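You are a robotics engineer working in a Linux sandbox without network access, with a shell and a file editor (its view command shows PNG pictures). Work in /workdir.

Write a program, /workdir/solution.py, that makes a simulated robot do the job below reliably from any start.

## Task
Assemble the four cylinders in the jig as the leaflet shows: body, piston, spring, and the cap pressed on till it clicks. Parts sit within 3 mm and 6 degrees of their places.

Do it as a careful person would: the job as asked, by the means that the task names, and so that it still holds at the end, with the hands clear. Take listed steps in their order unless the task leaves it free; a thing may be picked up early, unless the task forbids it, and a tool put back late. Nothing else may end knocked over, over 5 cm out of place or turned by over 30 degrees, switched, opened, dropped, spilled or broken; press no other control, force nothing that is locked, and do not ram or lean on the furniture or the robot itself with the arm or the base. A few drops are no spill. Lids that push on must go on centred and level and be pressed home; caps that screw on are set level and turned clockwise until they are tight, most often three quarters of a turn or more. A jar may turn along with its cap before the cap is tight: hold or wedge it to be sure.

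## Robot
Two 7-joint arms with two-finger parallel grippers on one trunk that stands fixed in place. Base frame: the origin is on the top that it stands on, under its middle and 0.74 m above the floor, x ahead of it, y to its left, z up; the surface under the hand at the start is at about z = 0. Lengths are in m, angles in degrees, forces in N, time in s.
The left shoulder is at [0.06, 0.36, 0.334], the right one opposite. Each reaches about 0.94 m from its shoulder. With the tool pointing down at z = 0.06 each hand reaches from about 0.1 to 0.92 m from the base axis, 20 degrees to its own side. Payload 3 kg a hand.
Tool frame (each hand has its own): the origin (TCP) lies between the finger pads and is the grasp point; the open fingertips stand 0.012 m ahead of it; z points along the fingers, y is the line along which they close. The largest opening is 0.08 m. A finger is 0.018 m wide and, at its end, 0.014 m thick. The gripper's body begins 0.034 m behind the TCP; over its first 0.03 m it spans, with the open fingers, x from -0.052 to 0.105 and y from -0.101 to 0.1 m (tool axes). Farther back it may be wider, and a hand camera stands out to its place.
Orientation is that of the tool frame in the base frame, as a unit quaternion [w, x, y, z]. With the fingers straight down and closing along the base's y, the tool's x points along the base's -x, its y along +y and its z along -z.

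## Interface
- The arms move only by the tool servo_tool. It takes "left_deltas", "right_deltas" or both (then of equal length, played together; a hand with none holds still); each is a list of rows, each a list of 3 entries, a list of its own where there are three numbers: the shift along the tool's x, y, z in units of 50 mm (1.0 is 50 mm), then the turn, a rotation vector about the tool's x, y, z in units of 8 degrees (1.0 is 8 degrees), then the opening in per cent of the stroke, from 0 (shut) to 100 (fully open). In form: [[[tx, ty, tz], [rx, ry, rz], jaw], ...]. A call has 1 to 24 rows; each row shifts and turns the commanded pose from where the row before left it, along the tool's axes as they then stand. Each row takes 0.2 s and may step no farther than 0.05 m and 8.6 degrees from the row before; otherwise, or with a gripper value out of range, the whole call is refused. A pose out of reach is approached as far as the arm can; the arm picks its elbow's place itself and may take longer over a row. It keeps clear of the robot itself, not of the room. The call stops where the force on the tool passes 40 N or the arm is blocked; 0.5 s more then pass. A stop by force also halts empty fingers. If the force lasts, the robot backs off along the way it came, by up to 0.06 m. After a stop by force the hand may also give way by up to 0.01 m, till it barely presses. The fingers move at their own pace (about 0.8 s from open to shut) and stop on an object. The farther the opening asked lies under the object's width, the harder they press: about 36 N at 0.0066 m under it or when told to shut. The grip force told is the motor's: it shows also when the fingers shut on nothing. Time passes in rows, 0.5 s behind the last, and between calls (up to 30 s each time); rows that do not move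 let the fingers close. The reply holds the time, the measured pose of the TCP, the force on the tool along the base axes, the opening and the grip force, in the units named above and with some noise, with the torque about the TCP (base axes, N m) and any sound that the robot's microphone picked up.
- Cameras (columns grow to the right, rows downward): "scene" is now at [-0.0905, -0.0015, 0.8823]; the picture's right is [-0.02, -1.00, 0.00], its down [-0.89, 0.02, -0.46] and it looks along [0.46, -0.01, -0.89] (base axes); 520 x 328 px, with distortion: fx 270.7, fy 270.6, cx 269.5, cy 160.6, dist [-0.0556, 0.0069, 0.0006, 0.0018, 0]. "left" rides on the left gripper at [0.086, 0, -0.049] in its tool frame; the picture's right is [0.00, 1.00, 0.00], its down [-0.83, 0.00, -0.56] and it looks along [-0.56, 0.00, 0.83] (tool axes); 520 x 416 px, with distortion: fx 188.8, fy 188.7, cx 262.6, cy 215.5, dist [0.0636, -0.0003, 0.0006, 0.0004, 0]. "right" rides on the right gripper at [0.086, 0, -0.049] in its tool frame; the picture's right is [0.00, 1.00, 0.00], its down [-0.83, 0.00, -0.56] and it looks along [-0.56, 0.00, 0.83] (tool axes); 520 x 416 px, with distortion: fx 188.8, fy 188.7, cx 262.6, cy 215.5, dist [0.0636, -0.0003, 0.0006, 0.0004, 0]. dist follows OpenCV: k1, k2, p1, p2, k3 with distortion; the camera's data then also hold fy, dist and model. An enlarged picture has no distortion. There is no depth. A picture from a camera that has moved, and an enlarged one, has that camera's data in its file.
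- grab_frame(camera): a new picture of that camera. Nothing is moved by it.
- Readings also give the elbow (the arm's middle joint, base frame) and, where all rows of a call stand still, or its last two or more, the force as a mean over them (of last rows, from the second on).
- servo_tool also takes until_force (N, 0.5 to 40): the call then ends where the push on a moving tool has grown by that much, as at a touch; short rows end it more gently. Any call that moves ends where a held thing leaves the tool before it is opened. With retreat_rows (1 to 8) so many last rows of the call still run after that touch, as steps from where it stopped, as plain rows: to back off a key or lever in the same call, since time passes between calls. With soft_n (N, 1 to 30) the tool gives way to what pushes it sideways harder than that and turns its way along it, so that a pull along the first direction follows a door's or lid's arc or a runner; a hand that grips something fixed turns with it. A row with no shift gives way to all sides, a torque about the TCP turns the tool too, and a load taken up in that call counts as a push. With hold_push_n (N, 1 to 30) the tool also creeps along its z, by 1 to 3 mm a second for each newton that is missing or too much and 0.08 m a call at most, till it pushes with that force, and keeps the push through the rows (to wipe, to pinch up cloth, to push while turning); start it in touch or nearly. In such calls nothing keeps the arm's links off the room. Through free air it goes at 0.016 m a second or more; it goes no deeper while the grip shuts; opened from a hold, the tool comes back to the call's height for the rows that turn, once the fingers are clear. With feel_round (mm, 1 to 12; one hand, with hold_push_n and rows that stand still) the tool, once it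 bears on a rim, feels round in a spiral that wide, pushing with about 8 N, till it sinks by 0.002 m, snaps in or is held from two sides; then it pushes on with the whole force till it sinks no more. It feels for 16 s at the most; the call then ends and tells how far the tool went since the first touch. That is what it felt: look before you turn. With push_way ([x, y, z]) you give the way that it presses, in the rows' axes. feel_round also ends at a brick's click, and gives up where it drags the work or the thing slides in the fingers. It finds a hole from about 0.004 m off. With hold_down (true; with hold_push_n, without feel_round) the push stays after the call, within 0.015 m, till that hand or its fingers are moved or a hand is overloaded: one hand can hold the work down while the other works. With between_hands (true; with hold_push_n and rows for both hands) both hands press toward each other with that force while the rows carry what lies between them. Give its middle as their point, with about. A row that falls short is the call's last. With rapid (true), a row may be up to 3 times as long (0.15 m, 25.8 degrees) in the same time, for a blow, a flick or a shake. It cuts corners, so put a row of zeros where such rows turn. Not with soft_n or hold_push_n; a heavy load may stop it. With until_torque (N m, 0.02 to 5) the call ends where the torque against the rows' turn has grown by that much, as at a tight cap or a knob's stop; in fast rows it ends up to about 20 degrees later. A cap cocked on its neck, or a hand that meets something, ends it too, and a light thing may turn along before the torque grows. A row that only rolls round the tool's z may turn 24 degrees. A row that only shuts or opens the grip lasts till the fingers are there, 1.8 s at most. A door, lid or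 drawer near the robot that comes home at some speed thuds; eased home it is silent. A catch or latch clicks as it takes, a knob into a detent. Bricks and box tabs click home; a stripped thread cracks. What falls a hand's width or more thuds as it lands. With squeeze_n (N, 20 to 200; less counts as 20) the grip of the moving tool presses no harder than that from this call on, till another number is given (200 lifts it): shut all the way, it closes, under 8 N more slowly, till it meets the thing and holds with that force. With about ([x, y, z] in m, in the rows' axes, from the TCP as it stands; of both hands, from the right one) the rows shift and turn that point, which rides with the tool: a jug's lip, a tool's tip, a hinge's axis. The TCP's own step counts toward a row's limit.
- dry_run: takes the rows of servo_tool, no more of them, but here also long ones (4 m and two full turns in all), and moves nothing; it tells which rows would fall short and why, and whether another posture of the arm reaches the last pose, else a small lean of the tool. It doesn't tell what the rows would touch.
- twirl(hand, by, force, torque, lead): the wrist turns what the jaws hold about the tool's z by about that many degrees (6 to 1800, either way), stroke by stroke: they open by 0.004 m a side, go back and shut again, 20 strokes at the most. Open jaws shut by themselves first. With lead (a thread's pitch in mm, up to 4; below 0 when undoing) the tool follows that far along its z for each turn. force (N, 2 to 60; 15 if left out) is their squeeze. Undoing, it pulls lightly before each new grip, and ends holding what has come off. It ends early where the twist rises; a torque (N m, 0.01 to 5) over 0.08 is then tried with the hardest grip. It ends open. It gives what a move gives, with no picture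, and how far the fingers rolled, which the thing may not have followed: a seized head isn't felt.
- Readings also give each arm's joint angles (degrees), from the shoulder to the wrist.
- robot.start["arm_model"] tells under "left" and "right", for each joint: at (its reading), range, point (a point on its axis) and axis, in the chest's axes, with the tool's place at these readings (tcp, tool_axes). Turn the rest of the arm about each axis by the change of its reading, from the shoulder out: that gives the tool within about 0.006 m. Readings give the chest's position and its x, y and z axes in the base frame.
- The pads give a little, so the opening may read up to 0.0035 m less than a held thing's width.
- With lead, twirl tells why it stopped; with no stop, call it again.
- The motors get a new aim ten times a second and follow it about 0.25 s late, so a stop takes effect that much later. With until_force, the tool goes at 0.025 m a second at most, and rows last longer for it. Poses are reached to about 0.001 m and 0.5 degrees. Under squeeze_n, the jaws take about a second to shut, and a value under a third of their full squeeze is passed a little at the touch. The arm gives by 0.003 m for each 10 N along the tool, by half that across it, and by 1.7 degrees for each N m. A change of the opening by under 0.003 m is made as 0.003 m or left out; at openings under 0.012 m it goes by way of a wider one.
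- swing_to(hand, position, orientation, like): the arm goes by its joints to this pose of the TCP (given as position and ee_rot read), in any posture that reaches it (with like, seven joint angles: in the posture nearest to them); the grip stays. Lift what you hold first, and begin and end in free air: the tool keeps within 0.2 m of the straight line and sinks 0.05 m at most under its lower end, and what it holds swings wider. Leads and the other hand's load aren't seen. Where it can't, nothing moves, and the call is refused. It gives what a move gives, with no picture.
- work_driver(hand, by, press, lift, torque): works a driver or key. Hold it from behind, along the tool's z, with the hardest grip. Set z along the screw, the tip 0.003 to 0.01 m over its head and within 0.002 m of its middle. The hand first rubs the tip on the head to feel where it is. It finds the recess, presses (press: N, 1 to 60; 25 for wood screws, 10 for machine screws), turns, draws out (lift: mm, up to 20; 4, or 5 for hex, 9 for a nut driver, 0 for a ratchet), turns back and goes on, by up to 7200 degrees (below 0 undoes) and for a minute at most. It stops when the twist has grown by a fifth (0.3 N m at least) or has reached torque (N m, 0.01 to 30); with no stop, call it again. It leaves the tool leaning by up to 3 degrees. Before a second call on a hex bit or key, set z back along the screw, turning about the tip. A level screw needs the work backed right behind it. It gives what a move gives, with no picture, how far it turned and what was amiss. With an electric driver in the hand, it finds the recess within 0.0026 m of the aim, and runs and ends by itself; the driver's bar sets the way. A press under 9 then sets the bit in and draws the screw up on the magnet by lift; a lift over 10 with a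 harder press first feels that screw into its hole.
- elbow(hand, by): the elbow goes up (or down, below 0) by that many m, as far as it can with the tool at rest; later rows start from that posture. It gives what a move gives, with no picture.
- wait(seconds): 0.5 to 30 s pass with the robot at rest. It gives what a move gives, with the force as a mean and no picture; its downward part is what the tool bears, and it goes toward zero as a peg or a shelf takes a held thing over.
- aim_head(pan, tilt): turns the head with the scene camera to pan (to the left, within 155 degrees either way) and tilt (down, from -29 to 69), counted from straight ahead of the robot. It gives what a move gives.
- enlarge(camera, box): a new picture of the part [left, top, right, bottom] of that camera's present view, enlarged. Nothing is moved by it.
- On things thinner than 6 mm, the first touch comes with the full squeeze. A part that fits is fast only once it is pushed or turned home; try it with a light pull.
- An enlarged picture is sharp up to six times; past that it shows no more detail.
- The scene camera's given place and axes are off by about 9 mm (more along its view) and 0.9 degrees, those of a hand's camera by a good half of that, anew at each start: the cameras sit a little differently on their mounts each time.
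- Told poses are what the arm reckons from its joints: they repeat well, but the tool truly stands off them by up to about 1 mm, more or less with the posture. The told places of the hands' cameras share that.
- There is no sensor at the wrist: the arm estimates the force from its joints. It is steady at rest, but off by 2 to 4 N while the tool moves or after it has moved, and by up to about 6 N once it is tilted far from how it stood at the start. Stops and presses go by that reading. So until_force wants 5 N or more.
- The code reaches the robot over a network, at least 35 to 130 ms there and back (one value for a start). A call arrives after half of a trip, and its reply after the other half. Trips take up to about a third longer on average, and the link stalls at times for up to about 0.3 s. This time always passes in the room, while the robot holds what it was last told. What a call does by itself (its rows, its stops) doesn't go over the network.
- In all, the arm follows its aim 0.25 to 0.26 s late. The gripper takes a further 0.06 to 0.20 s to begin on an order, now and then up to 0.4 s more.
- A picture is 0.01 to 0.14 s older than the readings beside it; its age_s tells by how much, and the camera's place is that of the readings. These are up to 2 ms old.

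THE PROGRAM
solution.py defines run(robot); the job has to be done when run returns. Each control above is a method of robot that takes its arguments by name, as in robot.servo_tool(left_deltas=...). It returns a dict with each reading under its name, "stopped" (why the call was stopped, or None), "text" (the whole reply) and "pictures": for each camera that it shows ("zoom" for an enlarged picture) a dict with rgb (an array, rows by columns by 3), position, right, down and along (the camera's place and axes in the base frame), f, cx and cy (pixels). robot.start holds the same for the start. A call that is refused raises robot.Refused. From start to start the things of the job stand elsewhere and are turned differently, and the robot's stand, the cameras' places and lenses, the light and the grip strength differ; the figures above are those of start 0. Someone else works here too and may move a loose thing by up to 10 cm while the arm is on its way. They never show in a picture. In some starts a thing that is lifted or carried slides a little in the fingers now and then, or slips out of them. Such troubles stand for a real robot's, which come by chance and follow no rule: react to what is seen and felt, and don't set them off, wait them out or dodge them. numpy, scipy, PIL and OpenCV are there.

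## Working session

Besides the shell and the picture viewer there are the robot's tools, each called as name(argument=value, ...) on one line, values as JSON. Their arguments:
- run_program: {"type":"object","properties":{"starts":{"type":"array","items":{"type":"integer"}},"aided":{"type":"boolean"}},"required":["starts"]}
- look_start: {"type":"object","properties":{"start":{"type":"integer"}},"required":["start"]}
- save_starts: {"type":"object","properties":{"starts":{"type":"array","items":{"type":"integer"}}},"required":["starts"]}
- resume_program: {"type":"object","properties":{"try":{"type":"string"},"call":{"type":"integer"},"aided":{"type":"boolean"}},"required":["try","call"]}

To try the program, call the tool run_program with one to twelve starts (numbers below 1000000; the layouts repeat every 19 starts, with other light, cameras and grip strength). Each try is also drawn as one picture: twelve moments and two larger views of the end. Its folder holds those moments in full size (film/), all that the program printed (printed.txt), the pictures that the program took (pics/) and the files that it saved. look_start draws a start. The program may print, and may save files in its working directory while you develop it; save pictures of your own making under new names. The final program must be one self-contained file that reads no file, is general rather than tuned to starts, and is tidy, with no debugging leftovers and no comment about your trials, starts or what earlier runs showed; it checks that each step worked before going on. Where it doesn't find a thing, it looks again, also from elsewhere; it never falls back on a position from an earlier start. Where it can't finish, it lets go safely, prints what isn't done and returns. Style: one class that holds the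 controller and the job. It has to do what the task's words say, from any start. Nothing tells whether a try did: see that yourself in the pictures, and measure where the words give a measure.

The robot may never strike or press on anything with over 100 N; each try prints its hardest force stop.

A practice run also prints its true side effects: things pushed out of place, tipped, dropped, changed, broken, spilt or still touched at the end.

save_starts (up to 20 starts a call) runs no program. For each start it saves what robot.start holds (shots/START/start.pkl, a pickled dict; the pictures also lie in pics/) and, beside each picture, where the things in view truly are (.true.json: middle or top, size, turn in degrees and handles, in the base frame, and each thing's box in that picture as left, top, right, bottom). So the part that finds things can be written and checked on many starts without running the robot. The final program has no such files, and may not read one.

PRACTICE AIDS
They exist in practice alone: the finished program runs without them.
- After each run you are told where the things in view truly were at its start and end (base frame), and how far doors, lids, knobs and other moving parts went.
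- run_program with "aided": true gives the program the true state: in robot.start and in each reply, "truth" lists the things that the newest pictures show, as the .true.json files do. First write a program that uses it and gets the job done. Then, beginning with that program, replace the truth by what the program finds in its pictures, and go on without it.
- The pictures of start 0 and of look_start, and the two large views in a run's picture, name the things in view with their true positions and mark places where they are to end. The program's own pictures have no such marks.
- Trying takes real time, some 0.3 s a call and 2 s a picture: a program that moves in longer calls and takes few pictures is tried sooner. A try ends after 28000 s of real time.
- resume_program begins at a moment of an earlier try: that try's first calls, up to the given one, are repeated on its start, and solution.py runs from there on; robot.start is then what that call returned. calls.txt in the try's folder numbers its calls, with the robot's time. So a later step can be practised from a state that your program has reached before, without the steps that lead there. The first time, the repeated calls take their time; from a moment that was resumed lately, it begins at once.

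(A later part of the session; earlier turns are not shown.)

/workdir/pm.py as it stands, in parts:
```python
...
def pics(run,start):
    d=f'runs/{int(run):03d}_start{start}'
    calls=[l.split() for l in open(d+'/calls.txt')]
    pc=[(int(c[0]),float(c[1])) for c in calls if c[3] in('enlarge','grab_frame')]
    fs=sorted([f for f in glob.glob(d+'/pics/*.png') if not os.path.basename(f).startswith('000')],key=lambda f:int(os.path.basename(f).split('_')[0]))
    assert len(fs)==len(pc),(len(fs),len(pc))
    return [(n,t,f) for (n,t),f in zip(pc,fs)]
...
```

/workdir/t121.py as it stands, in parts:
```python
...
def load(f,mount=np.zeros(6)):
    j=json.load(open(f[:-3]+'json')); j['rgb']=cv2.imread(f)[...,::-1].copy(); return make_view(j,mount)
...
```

run_program(starts=[356,357,358,359,360,361,362,363,364,365,366,367], aided=false)

```text
start 356: the program ran to its end; ended at 880 s after 538 calls; force stops 0; side effects: none; picture: runs/058_start356/film.png
truly, at the start (base frame, m): black cylinder body middle [0.368, 0.23, 0.041], turned -90.0 degrees; small silver piston middle [0.414, -0.187, 0.024], turned -87.0 degrees; return spring middle [0.366, 0.004, 0.007], turned -65.0 degrees; red cylinder body middle [0.534, 0.354, 0.017], turned -100.0 degrees; large black piston middle [0.294, -0.192, 0.024], turned -87.0 degrees; return spring middle [0.376, 0.103, 0.007], turned 62.0 degrees; silver cylinder body middle [0.392, 0.379, 0.017], turned -100.0 degrees; large black piston middle [0.474, -0.184, 0.024], turned -87.0 degrees; black cylinder body middle [0.463, 0.366, 0.017], turned -100.0 degrees; small silver piston middle [0.354, -0.189, 0.024], turned -87.0 degrees; blue end cap middle [0.348, -0.313, 0.01], turned -90.0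 degrees; blue end cap middle [0.416, -0.312, 0.01], turned -90.0 degrees; blue end cap middle [0.484, -0.311, 0.01], turned -90.0 degrees; blue end cap middle [0.552, -0.311, 0.01], turned -90.0 degrees; leaflet middle [0.642, -0.03, 0.133], turned -90.0 degrees; pressure gauge middle [0.473, 0.487, 0.027], turned -90.0 degrees
truly, at the end (base frame, m): black cylinder body middle [0.298, 0.132, 0.027], turned -60.0 degrees; small silver piston middle [0.298, -0.071, 0.037], turned -103.0 degrees; return spring middle [0.299, 0.065, 0.029], turned -50.0 degrees; red cylinder body middle [0.299, 0.064, 0.027], turned 153.0 degrees; return spring middle [0.298, 0.133, 0.029], turned 89.0 degrees; silver cylinder body middle [0.299, -0.004, 0.027], turned -166.0 degrees; large black piston middle [0.299, -0.004, 0.037], turned -134.0 degrees; return spring middle [0.299, -0.072, 0.029], turned 84.0 degrees; black cylinder body middle [0.298, -0.071, 0.027], turned 147.0 degrees; blue end cap middle [0.298, 0.132, 0.043], turned 133.0 degrees; blue end cap middle [0.299, 0.064, 0.043], turned -44.0 degrees; blue end cap middle [0.299, -0.004, 0.043], turned -14.0 degrees; blue end cap middle [0.298, -0.071, 0.042], turned 75.0 degrees

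start 357: the program ran to its end; ended at 833 s after 510 calls; force stops 0; side effects: none; picture: runs/058_start357/film.png
truly, at the start (base frame, m): black cylinder body middle [0.368, 0.28, 0.041], turned -90.0 degrees; small silver piston middle [0.385, -0.151, 0.024], turned -90.0 degrees; red cylinder body middle [0.397, 0.396, 0.017], turned -105.0 degrees; large black piston middle [0.265, -0.151, 0.024], turned -90.0 degrees; silver cylinder body middle [0.257, 0.433, 0.017], turned -105.0 degrees; large black piston middle [0.445, -0.151, 0.024], turned -90.0 degrees; return spring middle [0.436, 0.209, 0.007], turned 90.0 degrees; black cylinder body middle [0.327, 0.414, 0.017], turned -105.0 degrees; small silver piston middle [0.325, -0.151, 0.024], turned -90.0 degrees; return spring middle [0.46, 0.048, 0.007], turned 86.0 degrees; blue end cap middle [0.253, -0.334, 0.01], turned -71.0 degrees; blue end cap middle [0.318, -0.312, 0.01], turned -71.0 degrees; blue end cap middle [0.382, -0.29, 0.01], turned -71.0 degrees; blue end cap middle [0.446, -0.269, 0.01], turned -71.0 degrees; leaflet middle [0.642, 0.02, 0.133], turned -90.0 degrees; pressure gauge middle [0.473, 0.537, 0.027], turned -90.0 degrees
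truly, at the end (base frame, m): black cylinder body middle [0.298, 0.182, 0.027], turned -74.0 degrees; small silver piston middle [0.297, -0.022, 0.037], turned -75.0 degrees; return spring middle [0.297, 0.181, 0.029], turned -62.0 degrees; red cylinder body middle [0.297, 0.114, 0.027], turned -107.0 degrees; silver cylinder body middle [0.299, 0.046, 0.027], turned 180.0 degrees; return spring middle [0.297, 0.114, 0.029], turned 76.0 degrees; black cylinder body middle [0.298, -0.022, 0.027], turned -164.0 degrees; return spring middle [0.299, -0.022, 0.029], turned -126.0 degrees; blue end cap middle [0.298, -0.022, 0.043], turned -79.0 degrees; blue end cap middle [0.299, 0.046, 0.043], turned -86.0 degrees; blue end cap middle [0.298, 0.114, 0.043], turned -56.0 degrees; blue end cap middle [0.298, 0.182, 0.043], turned 16.0 degrees

start 358: the program ran to its end; ended at 853 s after 525 calls; force stops 0; side effects: none; picture: runs/058_start358/film.png
truly, at the start (base frame, m): black cylinder body middle [0.378, 0.233, 0.041], turned -92.0 degrees; small silver piston middle [0.39, -0.166, 0.024], turned -89.0 degrees; return spring middle [0.576, 0.326, 0.007], turned 121.0 degrees; red cylinder body middle [0.404, 0.365, 0.017], turned -92.0 degrees; large black piston middle [0.27, -0.168, 0.024], turned -89.0 degrees; return spring middle [0.486, 0.034, 0.007], turned -40.0 degrees; silver cylinder body middle [0.261, 0.37, 0.017], turned -92.0 degrees; large black piston middle [0.45, -0.165, 0.024], turned -89.0 degrees; return spring middle [0.377, 0.106, 0.007], turned 100.0 degrees; black cylinder body middle [0.333, 0.368, 0.017], turned -92.0 degrees; small silver piston middle [0.33, -0.167, 0.024], turned -89.0 degrees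; blue end cap middle [0.284, -0.309, 0.01], turned -102.0 degrees; blue end cap middle [0.35, -0.323, 0.01], turned -102.0 degrees; blue end cap middle [0.417, -0.337, 0.01], turned -102.0 degrees; blue end cap middle [0.483, -0.352, 0.01], turned -102.0 degrees; leaflet middle [0.642, -0.03, 0.133], turned -90.0 degrees
truly, at the end (base frame, m): black cylinder body middle [0.298, 0.133, 0.027], turned -76.0 degrees; small silver piston middle [0.298, -0.072, 0.037], turned -89.0 degrees; return spring middle [0.299, -0.072, 0.029], turned 52.0 degrees; red cylinder body middle [0.298, 0.064, 0.027], turned -32.0 degrees; return spring middle [0.297, -0.004, 0.029], turned -26.0 degrees; silver cylinder body middle [0.297, -0.004, 0.027], turned -62.0 degrees; large black piston middle [0.298, -0.004, 0.037], turned -89.0 degrees; return spring middle [0.299, 0.133, 0.029], turned 86.0 degrees; black cylinder body middle [0.298, -0.072, 0.027], turned -160.0 degrees; return spring middle [0.299, 0.064, 0.029], turned -62.0 degrees; blue end cap middle [0.299, 0.133, 0.043], turned -163.0 degrees; blue end cap middle [0.298, 0.063, 0.043], turned -74.0 degrees; blue end cap middle [0.298, -0.004, 0.043], turned -58.0 degrees; blue end cap middle [0.299, -0.072, 0.043], turned -12.0 degrees

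start 359: the program ran to its end; ended at 823 s after 497 calls; force stops 0; side effects: none; picture: runs/058_start359/film.png
truly, at the start (base frame, m): black cylinder body middle [0.377, 0.179, 0.041], turned -95.0 degrees; small silver piston middle [0.372, -0.211, 0.024], turned -76.0 degrees; red cylinder body middle [0.394, 0.329, 0.017], turned -84.0 degrees; large black piston middle [0.255, -0.239, 0.024], turned -76.0 degrees; silver cylinder body middle [0.251, 0.315, 0.017], turned -84.0 degrees; large black piston middle [0.43, -0.197, 0.024], turned -76.0 degrees; return spring middle [0.484, 0.093, 0.007], turned 16.0 degrees; black cylinder body middle [0.323, 0.322, 0.017], turned -84.0 degrees; small silver piston middle [0.314, -0.225, 0.024], turned -76.0 degrees; blue end cap middle [0.35, -0.402, 0.01], turned -80.0 degrees; blue end cap middle [0.417, -0.391, 0.01], turned -80.0 degrees; blue end cap middle [0.484, -0.379, 0.01], turned -80.0 degrees; blue end cap middle [0.551, -0.368, 0.01], turned -80.0 degrees; leaflet middle [0.642, -0.078, 0.133], turned -91.0 degrees; pressure gauge middle [0.473, 0.437, 0.027], turned -90.0 degrees; green air coupling middle [0.473, 0.493, 0.027], turned -90.0 degrees
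truly, at the end (base frame, m): black cylinder body middle [0.297, 0.082, 0.027], turned -124.0 degrees; small silver piston middle [0.297, 0.083, 0.037], turned -48.0 degrees; return spring middle [0.297, 0.015, 0.029], turned 143.0 degrees; red cylinder body middle [0.298, 0.015, 0.027], turned -41.0 degrees; return spring middle [0.297, 0.082, 0.029], turned -34.0 degrees; silver cylinder body middle [0.298, -0.054, 0.027], turned -52.0 degrees; large black piston middle [0.298, 0.015, 0.037], turned -47.0 degrees; return spring middle [0.299, -0.055, 0.029], turned -86.0 degrees; black cylinder body middle [0.298, -0.122, 0.027], turned -85.0 degrees; small silver piston middle [0.299, -0.122, 0.037], turned -47.0 degrees; return spring middle [0.299, -0.121, 0.029], turned 0.0 degrees; blue end cap middle [0.297, 0.082, 0.043], turned -21.0 degrees; blue end cap middle [0.298, 0.015, 0.042], turned 10.0 degrees; blue end cap middle [0.298, -0.054, 0.043], turned -21.0 degrees; blue end cap middle [0.299, -0.122, 0.043], turned 55.0 degrees

start 360: the program ran to its end; ended at 884 s after 535 calls; force stops 0; side effects: none; picture: runs/058_start360/film.png
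truly, at the start (base frame, m): black cylinder body middle [0.368, 0.18, 0.041], turned -90.0 degrees; small silver piston middle [0.352, -0.233, 0.024], turned -99.0 degrees; return spring middle [0.502, 0.07, 0.007], turned -101.0 degrees; red cylinder body middle [0.433, 0.293, 0.017], turned -85.0 degrees; large black piston middle [0.233, -0.215, 0.024], turned -99.0 degrees; return spring middle [0.373, 0.257, 0.01], turned -168.0 degrees; silver cylinder body middle [0.29, 0.282, 0.017], turned -85.0 degrees; large black piston middle [0.411, -0.242, 0.024], turned -99.0 degrees; black cylinder body middle [0.362, 0.288, 0.017], turned -85.0 degrees; small silver piston middle [0.292, -0.224, 0.024], turned -99.0 degrees; blue end cap middle [0.334, -0.387, 0.01], turned -83.0 degrees; blue end cap middle [0.402, -0.379, 0.01], turned -83.0 degrees; blue end cap middle [0.469, -0.371, 0.01], turned -83.0 degrees; blue end cap middle [0.537, -0.363, 0.01], turned -83.0 degrees; leaflet middle [0.642, -0.08, 0.133], turned -90.0 degrees; long grey tray middle [0.362, 0.288, 0.005], turned -85.0 degrees
truly, at the end (base frame, m): black cylinder body middle [0.298, 0.082, 0.027], turned -74.0 degrees; small silver piston middle [0.297, -0.123, 0.037], turned -80.0 degrees; return spring middle [0.298, -0.053, 0.029], turned -97.0 degrees; red cylinder body middle [0.298, 0.014, 0.027], turned -38.0 degrees; return spring middle [0.297, -0.122, 0.029], turned 141.0 degrees; silver cylinder body middle [0.298, -0.054, 0.027], turned -164.0 degrees; large black piston middle [0.298, -0.054, 0.037], turned -68.0 degrees; return spring middle [0.299, 0.082, 0.029], turned 75.0 degrees; black cylinder body middle [0.297, -0.122, 0.027], turned 139.0 degrees; return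 spring middle [0.297, 0.014, 0.029], turned -160.0 degrees; blue end cap middle [0.298, 0.082, 0.043], turned -173.0 degrees; blue end cap middle [0.298, 0.013, 0.043], turned 171.0 degrees; blue end cap middle [0.298, -0.054, 0.043], turned -83.0 degrees; blue end cap middle [0.298, -0.122, 0.043], turned 67.0 degrees

start 361: the program ran to its end; ended at 809 s after 515 calls; force stops 0; side effects: none; picture: runs/058_start361/film.png
truly, at the start (base frame, m): black cylinder body middle [0.368, 0.18, 0.041], turned -90.0 degrees; small silver piston middle [0.397, -0.223, 0.024], turned -91.0 degrees; red cylinder body middle [0.431, 0.343, 0.017], turned -89.0 degrees; large black piston middle [0.277, -0.22, 0.024], turned -91.0 degrees; return spring middle [0.521, -0.101, 0.007], turned -16.0 degrees; silver cylinder body middle [0.287, 0.341, 0.017], turned -89.0 degrees; large black piston middle [0.457, -0.225, 0.024], turned -91.0 degrees; black cylinder body middle [0.359, 0.342, 0.017], turned -89.0 degrees; small silver piston middle [0.337, -0.222, 0.024], turned -91.0 degrees; return spring middle [0.512, 0.03, 0.007], turned 144.0 degrees; blue end cap middle [0.219, -0.415, 0.01], turned -87.0 degrees; blue end cap middle [0.287, -0.412, 0.01], turned -87.0 degrees; blue end cap middle [0.355, -0.408, 0.01], turned -87.0 degrees; blue end cap middle [0.423, -0.405, 0.01], turned -87.0 degrees; leaflet middle [0.652, -0.111, 0.133], turned -90.0 degrees; pressure gauge middle [0.473, 0.437, 0.027], turned -90.0 degrees
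truly, at the end (base frame, m): black cylinder body middle [0.299, 0.082, 0.027], turned -135.0 degrees; small silver piston middle [0.299, -0.122, 0.037], turned -121.0 degrees; return spring middle [0.299, -0.123, 0.029], turned 38.0 degrees; red cylinder body middle [0.298, 0.014, 0.027], turned -16.0 degrees; return spring middle [0.298, -0.053, 0.029], turned -62.0 degrees; silver cylinder body middle [0.298, -0.053, 0.027], turned 75.0 degrees; large black piston middle [0.298, -0.053, 0.037], turned -77.0 degrees; return spring middle [0.299, 0.082, 0.029], turned 115.0 degrees; black cylinder body middle [0.298, -0.122, 0.027], turned 137.0 degrees; return spring middle [0.298, 0.014, 0.029], turned 68.0 degrees; blue end cap middle [0.298, -0.053, 0.042], turned -117.0 degrees; blue end cap middle [0.298, 0.014, 0.042], turned 78.0 degrees; blue end cap middle [0.299, 0.082, 0.043], turned 107.0 degrees; blue end cap middle [0.298, -0.122, 0.043], turned -87.0 degrees

start 362: the program ran to its end; ended at 891 s after 539 calls; force stops 0; side effects: none; picture: runs/058_start362/film.png
truly, at the start (base frame, m): black cylinder body middle [0.368, 0.28, 0.041], turned -90.0 degrees; small silver piston middle [0.357, -0.155, 0.024], turned -89.0 degrees; red cylinder body middle [0.533, 0.422, 0.017], turned -74.0 degrees; large black piston middle [0.237, -0.157, 0.024], turned -89.0 degrees; return spring middle [0.515, 0.034, 0.007], turned 80.0 degrees; silver cylinder body middle [0.394, 0.382, 0.017], turned -74.0 degrees; large black piston middle [0.417, -0.154, 0.024], turned -89.0 degrees; black cylinder body middle [0.463, 0.402, 0.017], turned -74.0 degrees; small silver piston middle [0.297, -0.156, 0.024], turned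 -89.0 degrees; blue end cap middle [0.184, -0.272, 0.01], turned -92.0 degrees; blue end cap middle [0.252, -0.275, 0.01], turned -92.0 degrees; blue end cap middle [0.319, -0.278, 0.01], turned -92.0 degrees; blue end cap middle [0.387, -0.281, 0.01], turned -92.0 degrees; pressure gauge middle [0.473, 0.537, 0.027], turned -90.0 degrees; leaflet middle [0.649, 0.011, 0.133], turned -89.0 degrees; long grey tray middle [0.463, 0.402, 0.005], turned -74.0 degrees
truly, at the end (base frame, m): black cylinder body middle [0.298, 0.183, 0.027], turned -90.0 degrees; small silver piston middle [0.298, -0.022, 0.037], turned -118.0 degrees; red cylinder body middle [0.298, 0.114, 0.027], turned -132.0 degrees; return spring middle [0.298, 0.113, 0.029], turned -101.0 degrees; silver cylinder body middle [0.299, 0.046, 0.027], turned -134.0 degrees; black cylinder body middle [0.298, -0.022, 0.027], turned -164.0 degrees; blue end cap middle [0.299, 0.046, 0.043], turned -46.0 degrees; blue end cap middle [0.297, 0.183, 0.043], turned -47.0 degrees; blue end cap middle [0.299, 0.114, 0.043], turned -46.0 degrees; blue end cap middle [0.298, -0.022, 0.042], turned -135.0 degrees

start 363: the program ran to its end; ended at 940 s after 576 calls; force stops 0; side effects: none; picture: runs/058_start363/film.png
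truly, at the start (base frame, m): black cylinder body middle [0.368, -0.02, 0.041], turned -90.0 degrees; small silver piston middle [0.428, -0.44, 0.024], turned -89.0 degrees; return spring middle [0.437, 0.095, 0.01], turned -91.0 degrees; red cylinder body middle [0.405, 0.117, 0.017], turned -91.0 degrees; large black piston middle [0.308, -0.442, 0.024], turned -89.0 degrees; silver cylinder body middle [0.261, 0.119, 0.017], turned -91.0 degrees; large black piston middle [0.488, -0.44, 0.024], turned -89.0 degrees; return spring middle [0.483, -0.168, 0.007], turned 33.0 degrees; black cylinder body middle [0.333, 0.118, 0.017], turned -91.0 degrees; small silver piston middle [0.368, -0.441, 0.024], turned -89.0 degrees; return spring middle [0.507, -0.661, 0.007], turned 70.0 degrees; blue end cap middle [0.299, -0.568, 0.01], turned -98.0 degrees; blue end cap middle [0.367, -0.577, 0.01], turned -98.0 degrees; blue end cap middle [0.434, -0.586, 0.01], turned -98.0 degrees; long green tray middle [0.398, -0.441, 0.005], turned -89.0 degrees; leaflet middle [0.648, -0.296, 0.133], turned -91.0 degrees
truly, at the end (base frame, m): black cylinder body middle [0.298, -0.118, 0.027], turned -105.0 degrees; small silver piston middle [0.298, -0.322, 0.037], turned -59.0 degrees; return spring middle [0.298, -0.322, 0.029], turned -53.0 degrees; red cylinder body middle [0.298, -0.186, 0.027], turned -121.0 degrees; return spring middle [0.298, -0.12, 0.029], turned -146.0 degrees; silver cylinder body middle [0.298, -0.254, 0.027], turned -105.0 degrees; return spring middle [0.297, -0.186, 0.029], turned 18.0 degrees; black cylinder body middle [0.298, -0.322, 0.027], turned -46.0 degrees; blue end cap middle [0.298, -0.118, 0.043], turned -7.0 degrees; blue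 end cap middle [0.298, -0.186, 0.043], turned -39.0 degrees; blue end cap middle [0.298, -0.255, 0.043], turned -38.0 degrees; blue end cap middle [0.298, -0.322, 0.043], turned -67.0 degrees

start 364: the program ran to its end; ended at 816 s after 499 calls; force stops 0; side effects: none; picture: runs/058_start364/film.png
truly, at the start (base frame, m): black cylinder body middle [0.368, 0.18, 0.041], turned -90.0 degrees; small silver piston middle [0.318, -0.262, 0.024], turned -98.0 degrees; return spring middle [0.49, 0.386, 0.007], turned -73.0 degrees; red cylinder body middle [0.406, 0.308, 0.017], turned -96.0 degrees; large black piston middle [0.2, -0.244, 0.024], turned -98.0 degrees; silver cylinder body middle [0.263, 0.322, 0.017], turned -96.0 degrees; large black piston middle [0.378, -0.271, 0.024], turned -98.0 degrees; return spring middle [0.464, -0.088, 0.007], turned -82.0 degrees; black cylinder body middle [0.334, 0.315, 0.017], turned -96.0 degrees; small silver piston middle [0.259, -0.253, 0.024], turned -98.0 degrees; blue end cap middle [0.272, -0.403, 0.01], turned -93.0 degrees; blue end cap middle [0.34, -0.407, 0.01], turned -93.0 degrees; blue end cap middle [0.408, -0.411, 0.01], turned -93.0 degrees; blue end cap middle [0.476, -0.415, 0.01], turned -93.0 degrees; leaflet middle [0.642, -0.08, 0.133], turned -90.0 degrees; pressure gauge middle [0.473, 0.437, 0.027], turned -90.0 degrees
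truly, at the end (base frame, m): black cylinder body middle [0.299, 0.082, 0.027], turned -90.0 degrees; small silver piston middle [0.298, -0.122, 0.037], turned -65.0 degrees; return spring middle [0.298, -0.121, 0.029], turned -148.0 degrees; red cylinder body middle [0.298, 0.014, 0.027], turned -36.0 degrees; silver cylinder body middle [0.299, -0.054, 0.027], turned -35.0 degrees; return spring middle [0.3, -0.054, 0.029], turned -81.0 degrees; black cylinder body middle [0.298, -0.122, 0.027], turned -66.0 degrees; return spring middle [0.3, 0.081, 0.029], turned 9.0 degrees; blue end cap middle [0.298, 0.082, 0.043], turned -138.0 degrees; blue end cap middle [0.298, 0.014, 0.042], turned 162.0 degrees; blue end cap middle [0.299, -0.054, 0.043], turned 161.0 degrees; blue end cap middle [0.297, -0.122, 0.043], turned -77.0 degrees

start 365: the program ran to its end; ended at 855 s after 531 calls; force stops 0; side effects: none; picture: runs/058_start365/film.png
truly, at the start (base frame, m): black cylinder body middle [0.368, 0.23, 0.041], turned -90.0 degrees; small silver piston middle [0.346, -0.186, 0.024], turned -85.0 degrees; red cylinder body middle [0.361, 0.339, 0.017], turned -108.0 degrees; large black piston middle [0.227, -0.196, 0.024], turned -85.0 degrees; return spring middle [0.506, 0.133, 0.007], turned 158.0 degrees; silver cylinder body middle [0.223, 0.382, 0.017], turned -108.0 degrees; large black piston middle [0.406, -0.181, 0.024], turned -85.0 degrees; black cylinder body middle [0.292, 0.36, 0.017], turned -108.0 degrees; small silver piston middle [0.287, -0.191, 0.024], turned -85.0 degrees; blue end cap middle [0.286, -0.318, 0.01], turned -101.0 degrees; blue end cap middle [0.352, -0.331, 0.01], turned -101.0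 degrees; blue end cap middle [0.419, -0.344, 0.01], turned -101.0 degrees; blue end cap middle [0.486, -0.357, 0.01], turned -101.0 degrees; leaflet middle [0.647, -0.027, 0.133], turned -91.0 degrees; pressure gauge middle [0.473, 0.487, 0.027], turned -90.0 degrees; green air coupling middle [0.473, 0.543, 0.027], turned -90.0 degrees
truly, at the end (base frame, m): black cylinder body middle [0.299, 0.132, 0.027], turned -88.0 degrees; return spring middle [0.298, 0.063, 0.029], turned 7.0 degrees; red cylinder body middle [0.298, 0.063, 0.027], turned -170.0 degrees; return spring middle [0.298, -0.004, 0.029], turned 145.0 degrees; silver cylinder body middle [0.298, -0.004, 0.027], turned -165.0 degrees; return spring middle [0.3, 0.132, 0.029], turned 167.0 degrees; black cylinder body middle [0.298, -0.072, 0.027], turned -78.0 degrees; small silver piston middle [0.299, -0.072, 0.037], turned -71.0 degrees; blue end cap middle [0.299, 0.132, 0.043], turned -162.0 degrees; blue end cap middle [0.298, 0.063, 0.043], turned -57.0 degrees; blue end cap middle [0.298, -0.004, 0.043], turned -42.0 degrees; blue end cap middle [0.299, -0.072, 0.043], turned -116.0 degrees

start 366: the program ran to its end; ended at 981 s after 579 calls; force stops 0; side effects: none; picture: runs/058_start366/film.png
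truly, at the start (base frame, m): black cylinder body middle [0.388, 0.181, 0.043], turned 93.0 degrees; small silver piston middle [0.404, -0.262, 0.024], turned -90.0 degrees; red cylinder body middle [0.469, 0.305, 0.017], turned -80.0 degrees; large black piston middle [0.284, -0.261, 0.024], turned -90.0 degrees; return spring middle [0.484, -0.006, 0.007], turned 131.0 degrees; silver cylinder body middle [0.327, 0.28, 0.017], turned -80.0 degrees; large black piston middle [0.464, -0.262, 0.024], turned -90.0 degrees; return spring middle [0.575, -0.365, 0.007], turned 88.0 degrees; black cylinder body middle [0.398, 0.292, 0.017], turned -80.0 degrees; small silver piston middle [0.344, -0.261, 0.024], turned -90.0 degrees; blue end cap middle [0.316, -0.39, 0.01], turned -89.0 degrees; blue end cap middle [0.384, -0.389, 0.01], turned -89.0 degrees; blue end cap middle [0.452, -0.387, 0.01], turned -89.0 degrees; blue end cap middle [0.52, -0.386, 0.01], turned -89.0 degrees; leaflet middle [0.642, -0.08, 0.133], turned -90.0 degrees; pressure gauge middle [0.473, 0.437, 0.027], turned -90.0 degrees
truly, at the end (base frame, m): black cylinder body middle [0.298, 0.082, 0.027], turned 106.0 degrees; small silver piston middle [0.298, -0.123, 0.037], turned -105.0 degrees; return spring middle [0.298, 0.081, 0.029], turned 136.0 degrees; red cylinder body middle [0.298, 0.014, 0.027], turned -153.0 degrees; return spring middle [0.299, 0.013, 0.029], turned 87.0 degrees; silver cylinder body middle [0.298, -0.054, 0.027], turned -135.0 degrees; large black piston middle [0.298, -0.055, 0.037], turned -135.0 degrees; return spring middle [0.297, -0.122, 0.029], turned -1.0 degrees; black cylinder body middle [0.298, -0.122, 0.027], turned -50.0 degrees; blue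 end cap middle [0.298, 0.082, 0.042], turned -150.0 degrees; blue end cap middle [0.298, 0.014, 0.043], turned -177.0 degrees; blue end cap middle [0.298, -0.055, 0.043], turned -74.0 degrees; blue end cap middle [0.298, -0.122, 0.043], turned -89.0 degrees

start 367: the program ran to its end; ended at 816 s after 504 calls; force stops 0; side effects: none; picture: runs/058_start367/film.png
truly, at the start (base frame, m): black cylinder body middle [0.375, 0.281, 0.041], turned -85.0 degrees; small silver piston middle [0.339, -0.136, 0.024], turned -80.0 degrees; red cylinder body middle [0.444, 0.42, 0.017], turned -68.0 degrees; large black piston middle [0.221, -0.157, 0.024], turned -80.0 degrees; return spring middle [0.515, 0.184, 0.007], turned -172.0 degrees; silver cylinder body middle [0.31, 0.366, 0.017], turned -68.0 degrees; large black piston middle [0.398, -0.126, 0.024], turned -80.0 degrees; return spring middle [0.467, -0.059, 0.007], turned -96.0 degrees; black cylinder body middle [0.377, 0.393, 0.017], turned -68.0 degrees; small silver piston middle [0.28, -0.147, 0.024], turned -80.0 degrees; blue end cap middle [0.232, -0.309, 0.01], turned -81.0 degrees; blue end cap middle [0.299, -0.298, 0.01], turned -81.0 degrees; blue end cap middle [0.366, -0.287, 0.01], turned -81.0 degrees; blue end cap middle [0.434, -0.276, 0.01], turned -81.0 degrees; leaflet middle [0.646, 0.026, 0.133], turned -92.0 degrees; pressure gauge middle [0.473, 0.537, 0.027], turned -90.0 degrees
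truly, at the end (base frame, m): black cylinder body middle [0.298, 0.182, 0.027], turned -84.0 degrees; return spring middle [0.3, -0.023, 0.029], turned -171.0 degrees; red cylinder body middle [0.298, 0.114, 0.027], turned -128.0 degrees; return spring middle [0.296, 0.114, 0.029], turned 141.0 degrees; silver cylinder body middle [0.298, 0.047, 0.027], turned -23.0 degrees; return spring middle [0.298, 0.046, 0.029], turned -80.0 degrees; black cylinder body middle [0.299, -0.022, 0.027], turned -38.0 degrees; small silver piston middle [0.299, -0.022, 0.037], turned -66.0 degrees; return spring middle [0.3, 0.182, 0.029], turned 50.0 degrees; blue end cap middle [0.299, -0.022, 0.043], turned -65.0 degrees; blue end cap middle [0.297, 0.114, 0.043], turned -111.0 degrees; blue end cap middle [0.298, 0.182, 0.043], turned 114.0 degrees; blue end cap middle [0.298, 0.047, 0.043], turned -65.0 degrees
```

```bash
cd /workdir && wc -c runs/058_*/printed.txt && cat runs/058_*/printed.txt | head -40; cat seq.py; echo ----; cat chk.py; echo ----; python3 seq.py 58 356 357 358 359 360 361 362 363 364 365 366 367
```

```text
0 runs/058_start356/printed.txt
0 runs/058_start357/printed.txt
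0 runs/058_start358/printed.txt
0 runs/058_start359/printed.txt
0 runs/058_start360/printed.txt
0 runs/058_start361/printed.txt
0 runs/058_start362/printed.txt
0 runs/058_start363/printed.txt
0 runs/058_start364/printed.txt
0 runs/058_start365/printed.txt
0 runs/058_start366/printed.txt
0 runs/058_start367/printed.txt
0 total
import sys,json,cv2,numpy as np,os
from pm import pics
run=sys.argv[1]
for start in sys.argv[2:]:
    P=pics(run,start)
    last=max(i for i,(n,t,f) in enumerate(P) if 'zoom' not in f)
    first=[i for i,(n,t,f) in enumerate(P) if 'zoom' not in f and n<140][-1]
    out=[]
    for n,t,f in P[first+1:]:
        j=json.load(open(f[:-3]+'json')); h,w=cv2.imread(f).shape[:2]
        p=np.array(j['position']); d=np.array(j['along'])+np.array(j['right'])*(w/2-j['cx'])/j['f']+np.array(j['down'])*(h/2-j['cy'])/j['f']
        hit=p+d*(0.025-p[2])/d[2]; down=-d[2]/np.linalg.norm(d)
        onjig=abs(hit[0]-(0.248 if int(start)%19==9 else 0.298))<0.03
        k='T' if p[2]>0.3 else ('s' if onjig else 'M') if down>0.93 else 'l'
        out.append((f' {n}' if k in 'MT' else '')+k)
    print(start,len(out),''.join(out))
----
import sys,json,cv2,numpy as np
from pm import pics
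run=sys.argv[1]; rows=[]
for start in sys.argv[2:]:
    P=pics(run,start); keep=[]
    # close views straight down on the jig's row, from the end: two for each cap (before it is set, before it is pressed)
    for n,t,f in P[::-1]:
        j=json.load(open(f[:-3]+'json')); im=cv2.imread(f)
        p=np.array(j['position']); a=np.array(j['along'])
        h,w=im.shape[:2]
        d=a+np.array(j['right'])*(w/2-j['cx'])/j['f']+np.array(j['down'])*(h/2-j['cy'])/j['f']
        hit=p+d*(0.035-p[2])/d[2]
        if abs(hit[0]-(0.248 if int(start)%19==9 else 0.298))<0.015 and p[2]>0.165 and abs(p[0]-hit[0])<0.04 and (not keep or abs(hit[1]-keep[0][0])<0.22 and hit[1]>keep[0][0]):
            c=im[h//2-h//6:h//2+h//6,w//2-w//6:w//2+w//6].reshape(-1,3).astype(float)
            b,g,r=np.median(c,0)
            if not b>1.35*r and all(abs(hit[1]-k[0])>0.03 for k in keep): keep.append((hit[1],n,im))
        if len(keep)==4: break
    ims=[]
    for y,n,im in sorted(keep,key=lambda k:-k[0]):
        h,w=im.shape[:2]; s=min(h,w)*3//8
        c=cv2.resize(im[h//2-s:h//2+s,w//2-s:w//2+s],(160,160),interpolation=cv2.INTER_AREA)
        cv2.putText(c,f"{start} #{n}",(2,12),0,0.42,(0,255,255),1); ims.append(c)
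    while len(ims)<4: ims.append(np.zeros((160,160,3),np.uint8))
    rows.append(np.hstack(ims))
if len(rows)%2: rows.append(rows[0]*0)
cv2.imwrite('o.png',np.vstack([np.hstack(rows[i:i+2]) for i in range(0,len(rows),2)]))
----
356 86  122Msll 144Msll 165Msll 183M 195T 197Mlll 205Msll 223Msllssll 260Msll 278Msll 298Msll 318Msll 336Msll 354Ms 364Ms 372Mslllll 399T 401Mlll 409Mslls 442Mslls 473Mslls 504Mslls
357 71  125Msll 143Msll 167Msssssllssll 223Msll 241Msll 259Msll 281Msll 299Msll 319Msll 337M 354T 356M 358Msll 376Mslls 411Msllssslls 478Mslls
358 74  126Msll 144Msll 162Msll 180M 193Tslllssll 221Msllssll 259Msll 277Msll 298Msll 318Msll 336Msll 359Msllsslls 421Mslls 462Mslls 493Mslls
359 68  121Msll 139Msll 157Msllssll 195Msll 213Msll 235Msllssll 271Msll 295Msll 314Msll 339Msll 359Mslls 392Mslls 424Mslls 457Mslls
360 71  119Msll 139Msllssll 180Msllssll 226Msll 246Msll 264Msll 284Msls 302Msll 322Msss 340M 359T 361M 367Msll 389Mslls 428Mslls 458Mslls 495Mslls
361 71  117Msll 135Msllssll 176Msll 195Msllssll 235Msll 253Msll 272Msss 292Msll 310Msll 328M 348T 350M 352Msll 375Msllssslss 450Mssss 483Mslls
362 74  124Msll 145Msll 164Msll 182Msllssll 220Msll 238Msll 256Msll 274Msll 292Msll 314M 336T 338M 340Msll 358M 377T 379M 381Msll 399Msssssslls 465Mslls 506Mslls
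363 79  121Msll 143Msll 161Msll 179Msll 199Msllssss 244Msll 262Msss 280Msls 303Msll 325Msls 343M 360T 362M 364M 375T 377M 379M 381M 396T 398M 400M 402Msll 426Msllssslls 501Mslls 539Ms 549Mss
364 68  120Msll 138Msll 156Msllssll 198Msll 220Msll 241Msll 261Msll 281Msll 299Msll 321Msll 341Msll 362Mslls 393Mslls 430Mslls 465Mslls
365 74  121Msll 141Msll 163M 176T 178Mlll 186Mslsssll 231Msll 249Msll 272Msllssll 313Msll 340Msls 362Msss 380Msllsslls 437Mslls 468Mslls 499Mslls
366 80  117Msll 137Msllssll 175Msll 193Msllssll 235Msll 253Msll 273Msll 291Msll 309M 328T 330M 332M 343T 346M 349Msll 371M 385T 387M 391M 413T 415M 421Msllsslls 479Mslls 514Mslls 544Mslls
367 68  123Msll 145Msllssll 185Msllssll 221Msll 243Msll 261Msll 282Msll 302Msss 322Msllssls 362Msllssslls 441Mslls 472Mssss
```

```bash
cd /workdir && python3 chk.py 58 356 357 358 359 360 361 362 363 364 365 366 367 && python3 -c "
import cv2; print(cv2.imread('o.png').shape)"
```

```text
(960, 1280, 3)
```

View /workdir/o.png

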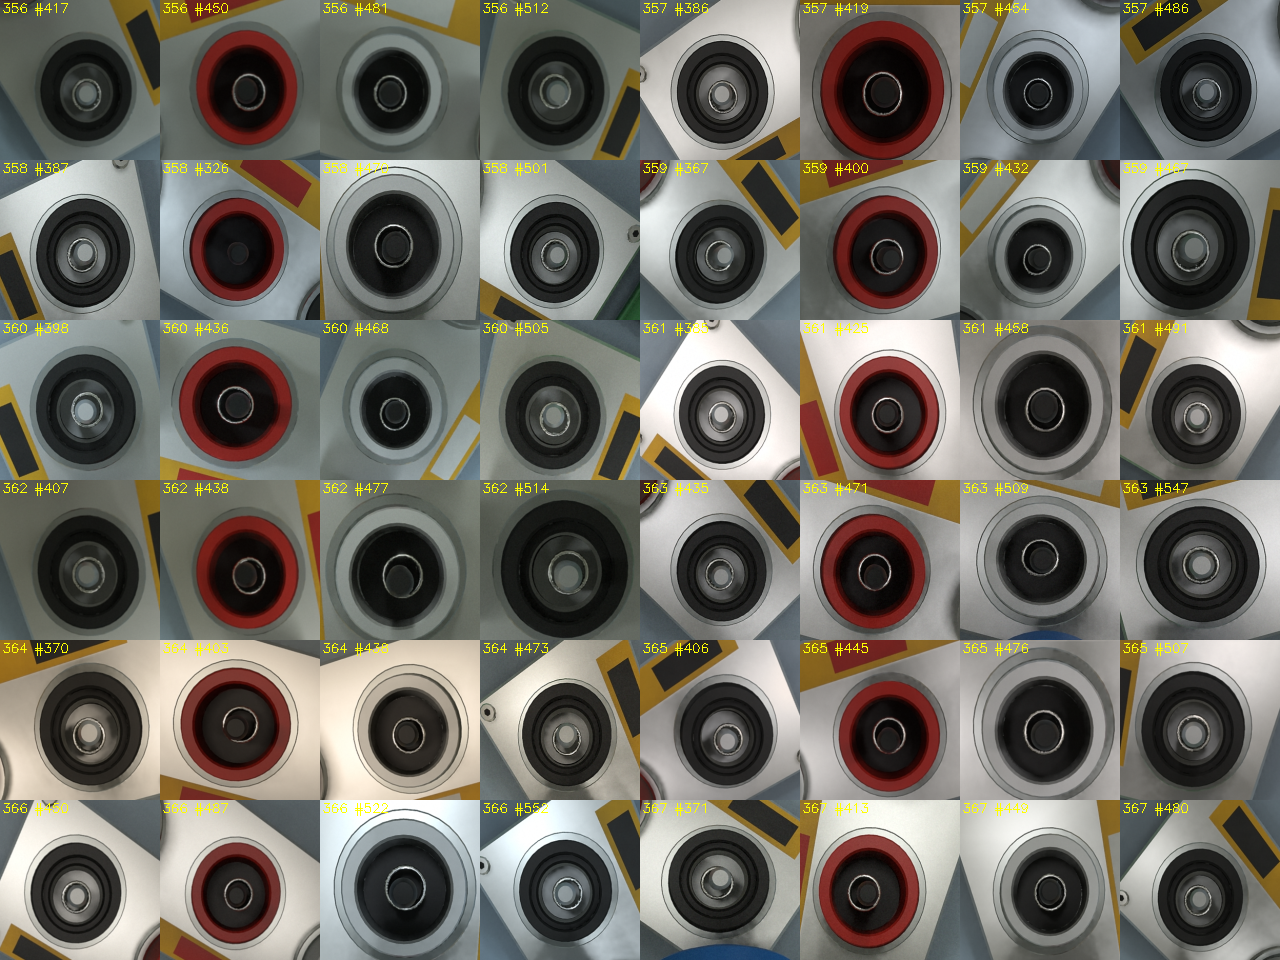

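```bash
cd /workdir && cat drops.py; echo ----; cat inc.py; echo ----; cat pm.py; echo ---; head -c 900 runs/058_start358/calls.txt; ls runs/058_start358
```

```text
from rl import *
def samples(r,s):
    L=load(run_dir(r,s)); M={l['hand']:l['mount'] for l in L if l.get('note') and 'mount' in l}
    P={l['n']:l for l in L if 'pic' in l}
    def view(n,t=None):
        v=make_view(P[n]['pic'],M[P[n]['cam']]); v.l=P[n]
        if t: v.spot,v.reach,v.stand=t['spot'],t['reach'],t['stand']
        return v
    S=[l for l in L if 'tiles' in l][0]; T={t['n']:t for t in S['tiles']}; out=[]
    J={l['hand']:l['jig'] for l in L if l.get('note') and 'jig' in l}
    for l in L:
        if 'drop' in l:
            d=SimpleNamespace(s=s,name=l['drop'],truth=l['truth'],aim=l['aim'],parts=l['parts'],stock=S['parts'],seats=S['seats'],bench=np.float32(S['bench']),jig=J['left'],n=l['n'])
            d.pairs=[(view(o,T[o]),view(t['n'],t)) for o,t in l['news']]; d.views=[view(n) for n in l['views']]
            for v in d.views[::-1]:
                t=nearest(v.l,make_thing(d.name,d.truth['centre']))
                if t: d.truth=t; break
            d.at=np.array(d.truth['centre']); out.append(d)
    return out
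----
from rl import *
def incidents(r,s):
    L=load(run_dir(r,s)); st={l['n']:l['state'] for l in L if l.get('reply')}
    for c in calls(L,'grip'):
        th,h=c['args'][:2]; last=st[max(n for n in st if n<=c['n'])]
        pk=[k for k in calls(L,'pick') if k['n']>=c['n']][0]
        if -0.004<last[h+'_opening']-th.width<0.002 and last[h+'_grip_force']>15: continue
        tb=[l for l in L if 'pic' in l and l['n']<=c['n0']][-1]; t0=nearest(tb,th)
        ta=[nearest(l,th) for l in L if 'pic' in l and l['n']>c['n'] and nearest(l,th)]
        ta=[t for t in ta[:3]]
        print(s,'#%d'%c['n0'],th.name,short(middle_of(th)),'stand' if stands(th) else 'lies',h,short(c['args'][3]),'z%.1f'%(c['args'][2][2]*1e3),'truth',t0 and (np.round(np.array(t0['centre'])*1e3).tolist(),t0['tilt']),'after',[(np.round(np.array(t['centre'])*1e3).astype(int).tolist(),t['tilt']) for t in ta[:2]])
        print('    ',*[f"z{st[n][h+'_position'][2]*1e3:.1f}/o{st[n][h+'_opening']*1e3:.1f}{'/'+st[n]['stopped'].split('): ')[-1][:22] if st[n]['stopped'] else ''}" for n in range(c['n']-4,c['n']+1) if n in st])
if __name__=='__main__':
    for d in sorted(glob.glob(f'runs/{int(sys.argv[1]):03d}_start*')): incidents(int(sys.argv[1]),int(d.split('start')[1]))
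----
import sys,glob,json,cv2,numpy as np,os
def pics(run,start):
    d=f'runs/{int(run):03d}_start{start}'
    calls=[l.split() for l in open(d+'/calls.txt')]
    pc=[(int(c[0]),float(c[1])) for c in calls if c[3] in('enlarge','grab_frame')]
    fs=sorted([f for f in glob.glob(d+'/pics/*.png') if not os.path.basename(f).startswith('000')],key=lambda f:int(os.path.basename(f).split('_')[0]))
    assert len(fs)==len(pc),(len(fs),len(pc))
    return [(n,t,f) for (n,t),f in zip(pc,fs)]
if __name__=='__main__':
    run,start,a,b=sys.argv[1:5]; cols=int(sys.argv[5]) if len(sys.argv)>5 else 4; w=1280//cols
    ims=[]
    for n,t,f in pics(run,start):
        if int(a)<=n<=int(b):
            im=cv2.imread(f); j=json.load(open(f[:-3]+'json'))
            s=w/max(im.shape[:2]); im=cv2.resize(im,None,fx=s,fy=s,interpolation=cv2.INTER_AREA); c=np.zeros((w,w,3),np.uint8); c[:im.shape[0],:im.shape[1]]=im[:w,:w]
            cv2.putText(c,f"#{n} {t:.0f}s {np.round(np.array(j['position'])*1e3).astype(int).tolist()}",(2,12),0,0.42,(0,255,255),1); ims.append(c)
    while len(ims)%cols: ims.append(np.zeros_like(ims[0]))
    cv2.imwrite('o.png',np.vstack([np.hstack(ims[i:i+cols]) for i in range(0,len(ims),cols)]))
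---
1 2.8 s servo_tool
2 4.0 s servo_tool
3 6.4 s swing_to
4 7.7 s servo_tool
5 7.8 s grab_frame
6 13.5 s servo_tool
7 14.8 s servo_tool
8 14.9 s grab_frame
9 16.0 s servo_tool
10 17.9 s swing_to
11 19.1 s servo_tool
12 19.2 s grab_frame
13 21.7 s servo_tool
14 21.8 s grab_frame
15 24.1 s servo_tool
16 24.2 s grab_frame
17 26.5 s servo_tool
18 26.6 s grab_frame
19 29.1 s servo_tool
20 29.2 s grab_frame
21 30.9 s servo_tool
22 32.1 s servo_tool
23 36.8 s swing_to
24 38.0 s servo_tool
25 38.1 s enlarge
26 38.3 s grab_frame
27 39.8 s servo_tool
28 39.9 s enlarge
29 40.1 s grab_frame
30 41.6 s servo_tool
31 41.7 s enlarge
32 41.8 s grab_frame
33 43.3 s servo_tool
34 43.5 s enlarge
35 43.6 s grab_frame
36 45.3 s servo_tool
37 45.4 s enlarge
38 45.5 s grab_frame
39 47.1 s servo_tool
40 47.2 s enlarge
41 47.3 s grab_frame
42 49.9 s servo_tool
43 50.0 s enlarge
44 50.2 s grab_frame
45 51.9 s servo_tcalls.txt
film
film.png
pics
printed.txt
solution.py
```

```bash
cd /workdir && python3 pm.py 58 358 410 460 6 && python3 -c "
import cv2; print(cv2.imread('o.png').shape)"
```

```text
(213, 1278, 3)
```

View /workdir/o.png

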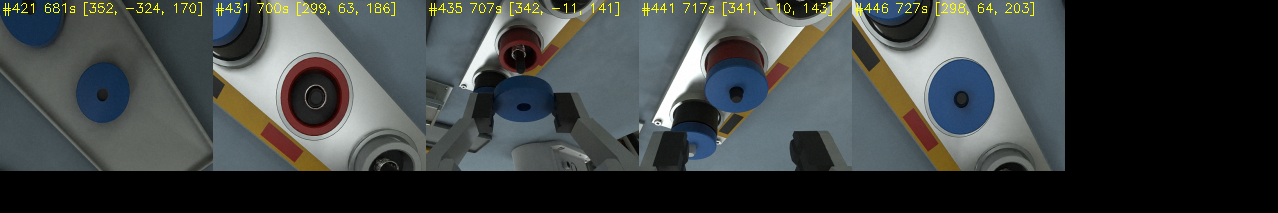

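```bash
cd /workdir && python3 pm.py 58 356 160 222 8 && cp o.png a1.png && python3 pm.py 58 356 352 420 8 && cp o.png a2.png && python3 pm.py 58 358 178 222 8 && cp o.png a3.png && python3 pm.py 58 365 160 232 8 && cp o.png a4.png && python3 -c "
import cv2,numpy as np
cv2.imwrite('o1.png',np.vstack([cv2.imread(f'a{i}.png') for i in (1,2,3,4)])); print(cv2.imread('o1.png').shape)"
```

```text
(1440, 1280, 3)
```

View /workdir/o1.png

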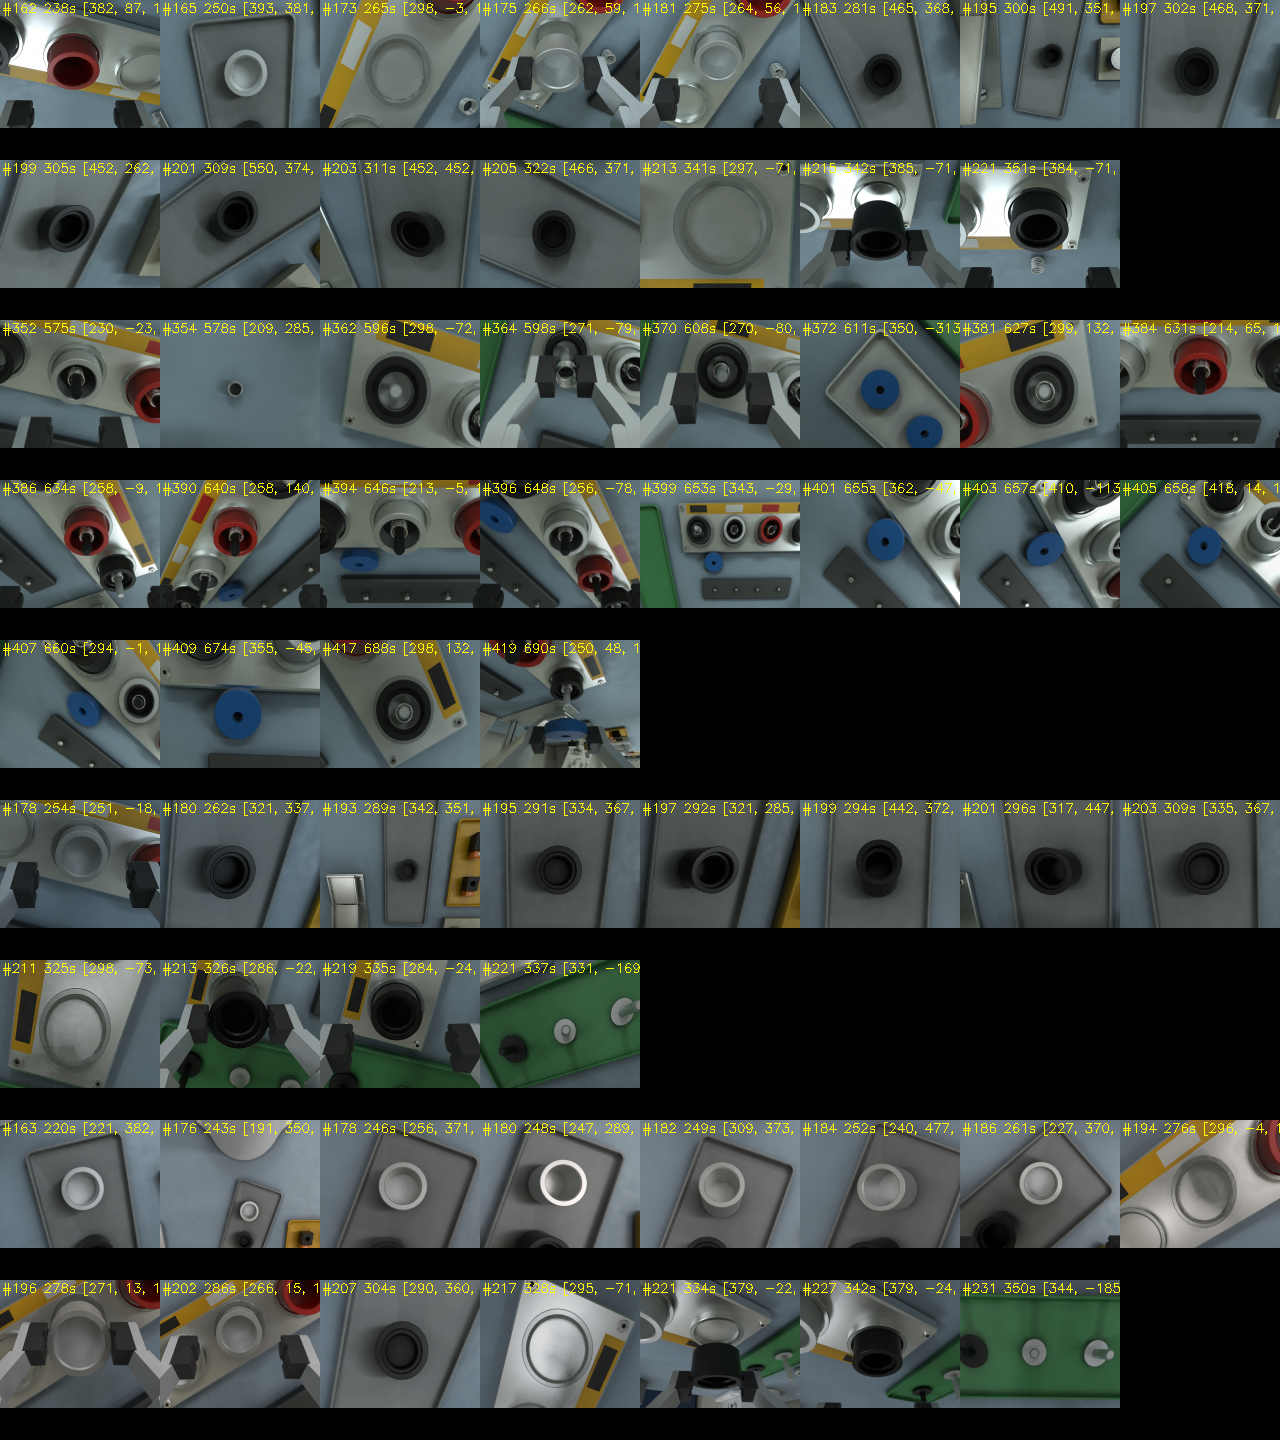

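```bash
cd /workdir && i=0; for a in "357 337 359" "360 340 368" "361 328 353" "362 314 382" "363 343 403" "366 309 422"; do i=$((i+1)); python3 pm.py 58 $a 8 && cp o.png b$i.png; done; python3 -c "
import cv2,numpy as np
cv2.imwrite('o1.png',np.vstack([cv2.imread(f'b{i}.png') for i in range(1,7)])); print(cv2.imread('o1.png').shape)"; rm b?.png
python3 - <<'E'
import json,cv2,numpy as np
from pm import pics
for s,a,b in [(357,337,359),(360,340,368),(361,328,353),(362,314,382),(363,343,403),(366,309,422)]:
    out=[]
    for n,t,f in pics(58,s):
        if a<=n<=b:
            j=json.load(open(f[:-3]+'json')); h,w=cv2.imread(f).shape[:2]
            p=np.array(j['position']); d=np.array(j['along'])+np.array(j['right'])*(w/2-j['cx'])/j['f']+np.array(j['down'])*(h/2-j['cy'])/j['f']
            hit=p+d*(0.007-p[2])/d[2]; out.append(f"#{n}:{np.round(hit[:2]*1e3).astype(int).tolist()}")
    print(s,*out)
E
```

```text
(1600, 1280, 3)
357 #337:[471, 54] #354:[471, 17] #356:[506, 32] #358:[496, 40]
360 #340:[374, 261] #359:[177, 166] #361:[232, 182] #367:[238, 168]
361 #328:[378, 68] #348:[323, -78] #350:[387, -119] #352:[395, -125]
362 #314:[128, -215] #336:[470, -115] #338:[478, -71] #340:[475, -63] #348:[291, 44] #350:[360, 66] #356:[309, 51] #358:[405, -347] #377:[469, -245] #379:[496, -244] #381:[495, -245]
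363 #343:[433, 93] #360:[473, 102] #362:[431, 90] #364:[442, 104] #375:[473, 100] #377:[461, 162] #379:[428, 91] #381:[438, 95] #396:[473, 101] #398:[460, 162] #400:[510, 138] #402:[510, 146]
366 #309:[371, -316] #328:[474, -211] #330:[480, -164] #332:[479, -159] #343:[475, -212] #346:[513, -114] #349:[506, -105] #357:[292, -60] #361:[241, -117] #367:[282, -65] #371:[564, -363] #385:[487, -341] #387:[564, -358] #391:[579, -363] #413:[475, -212] #415:[485, -161] #421:[477, -158]
```

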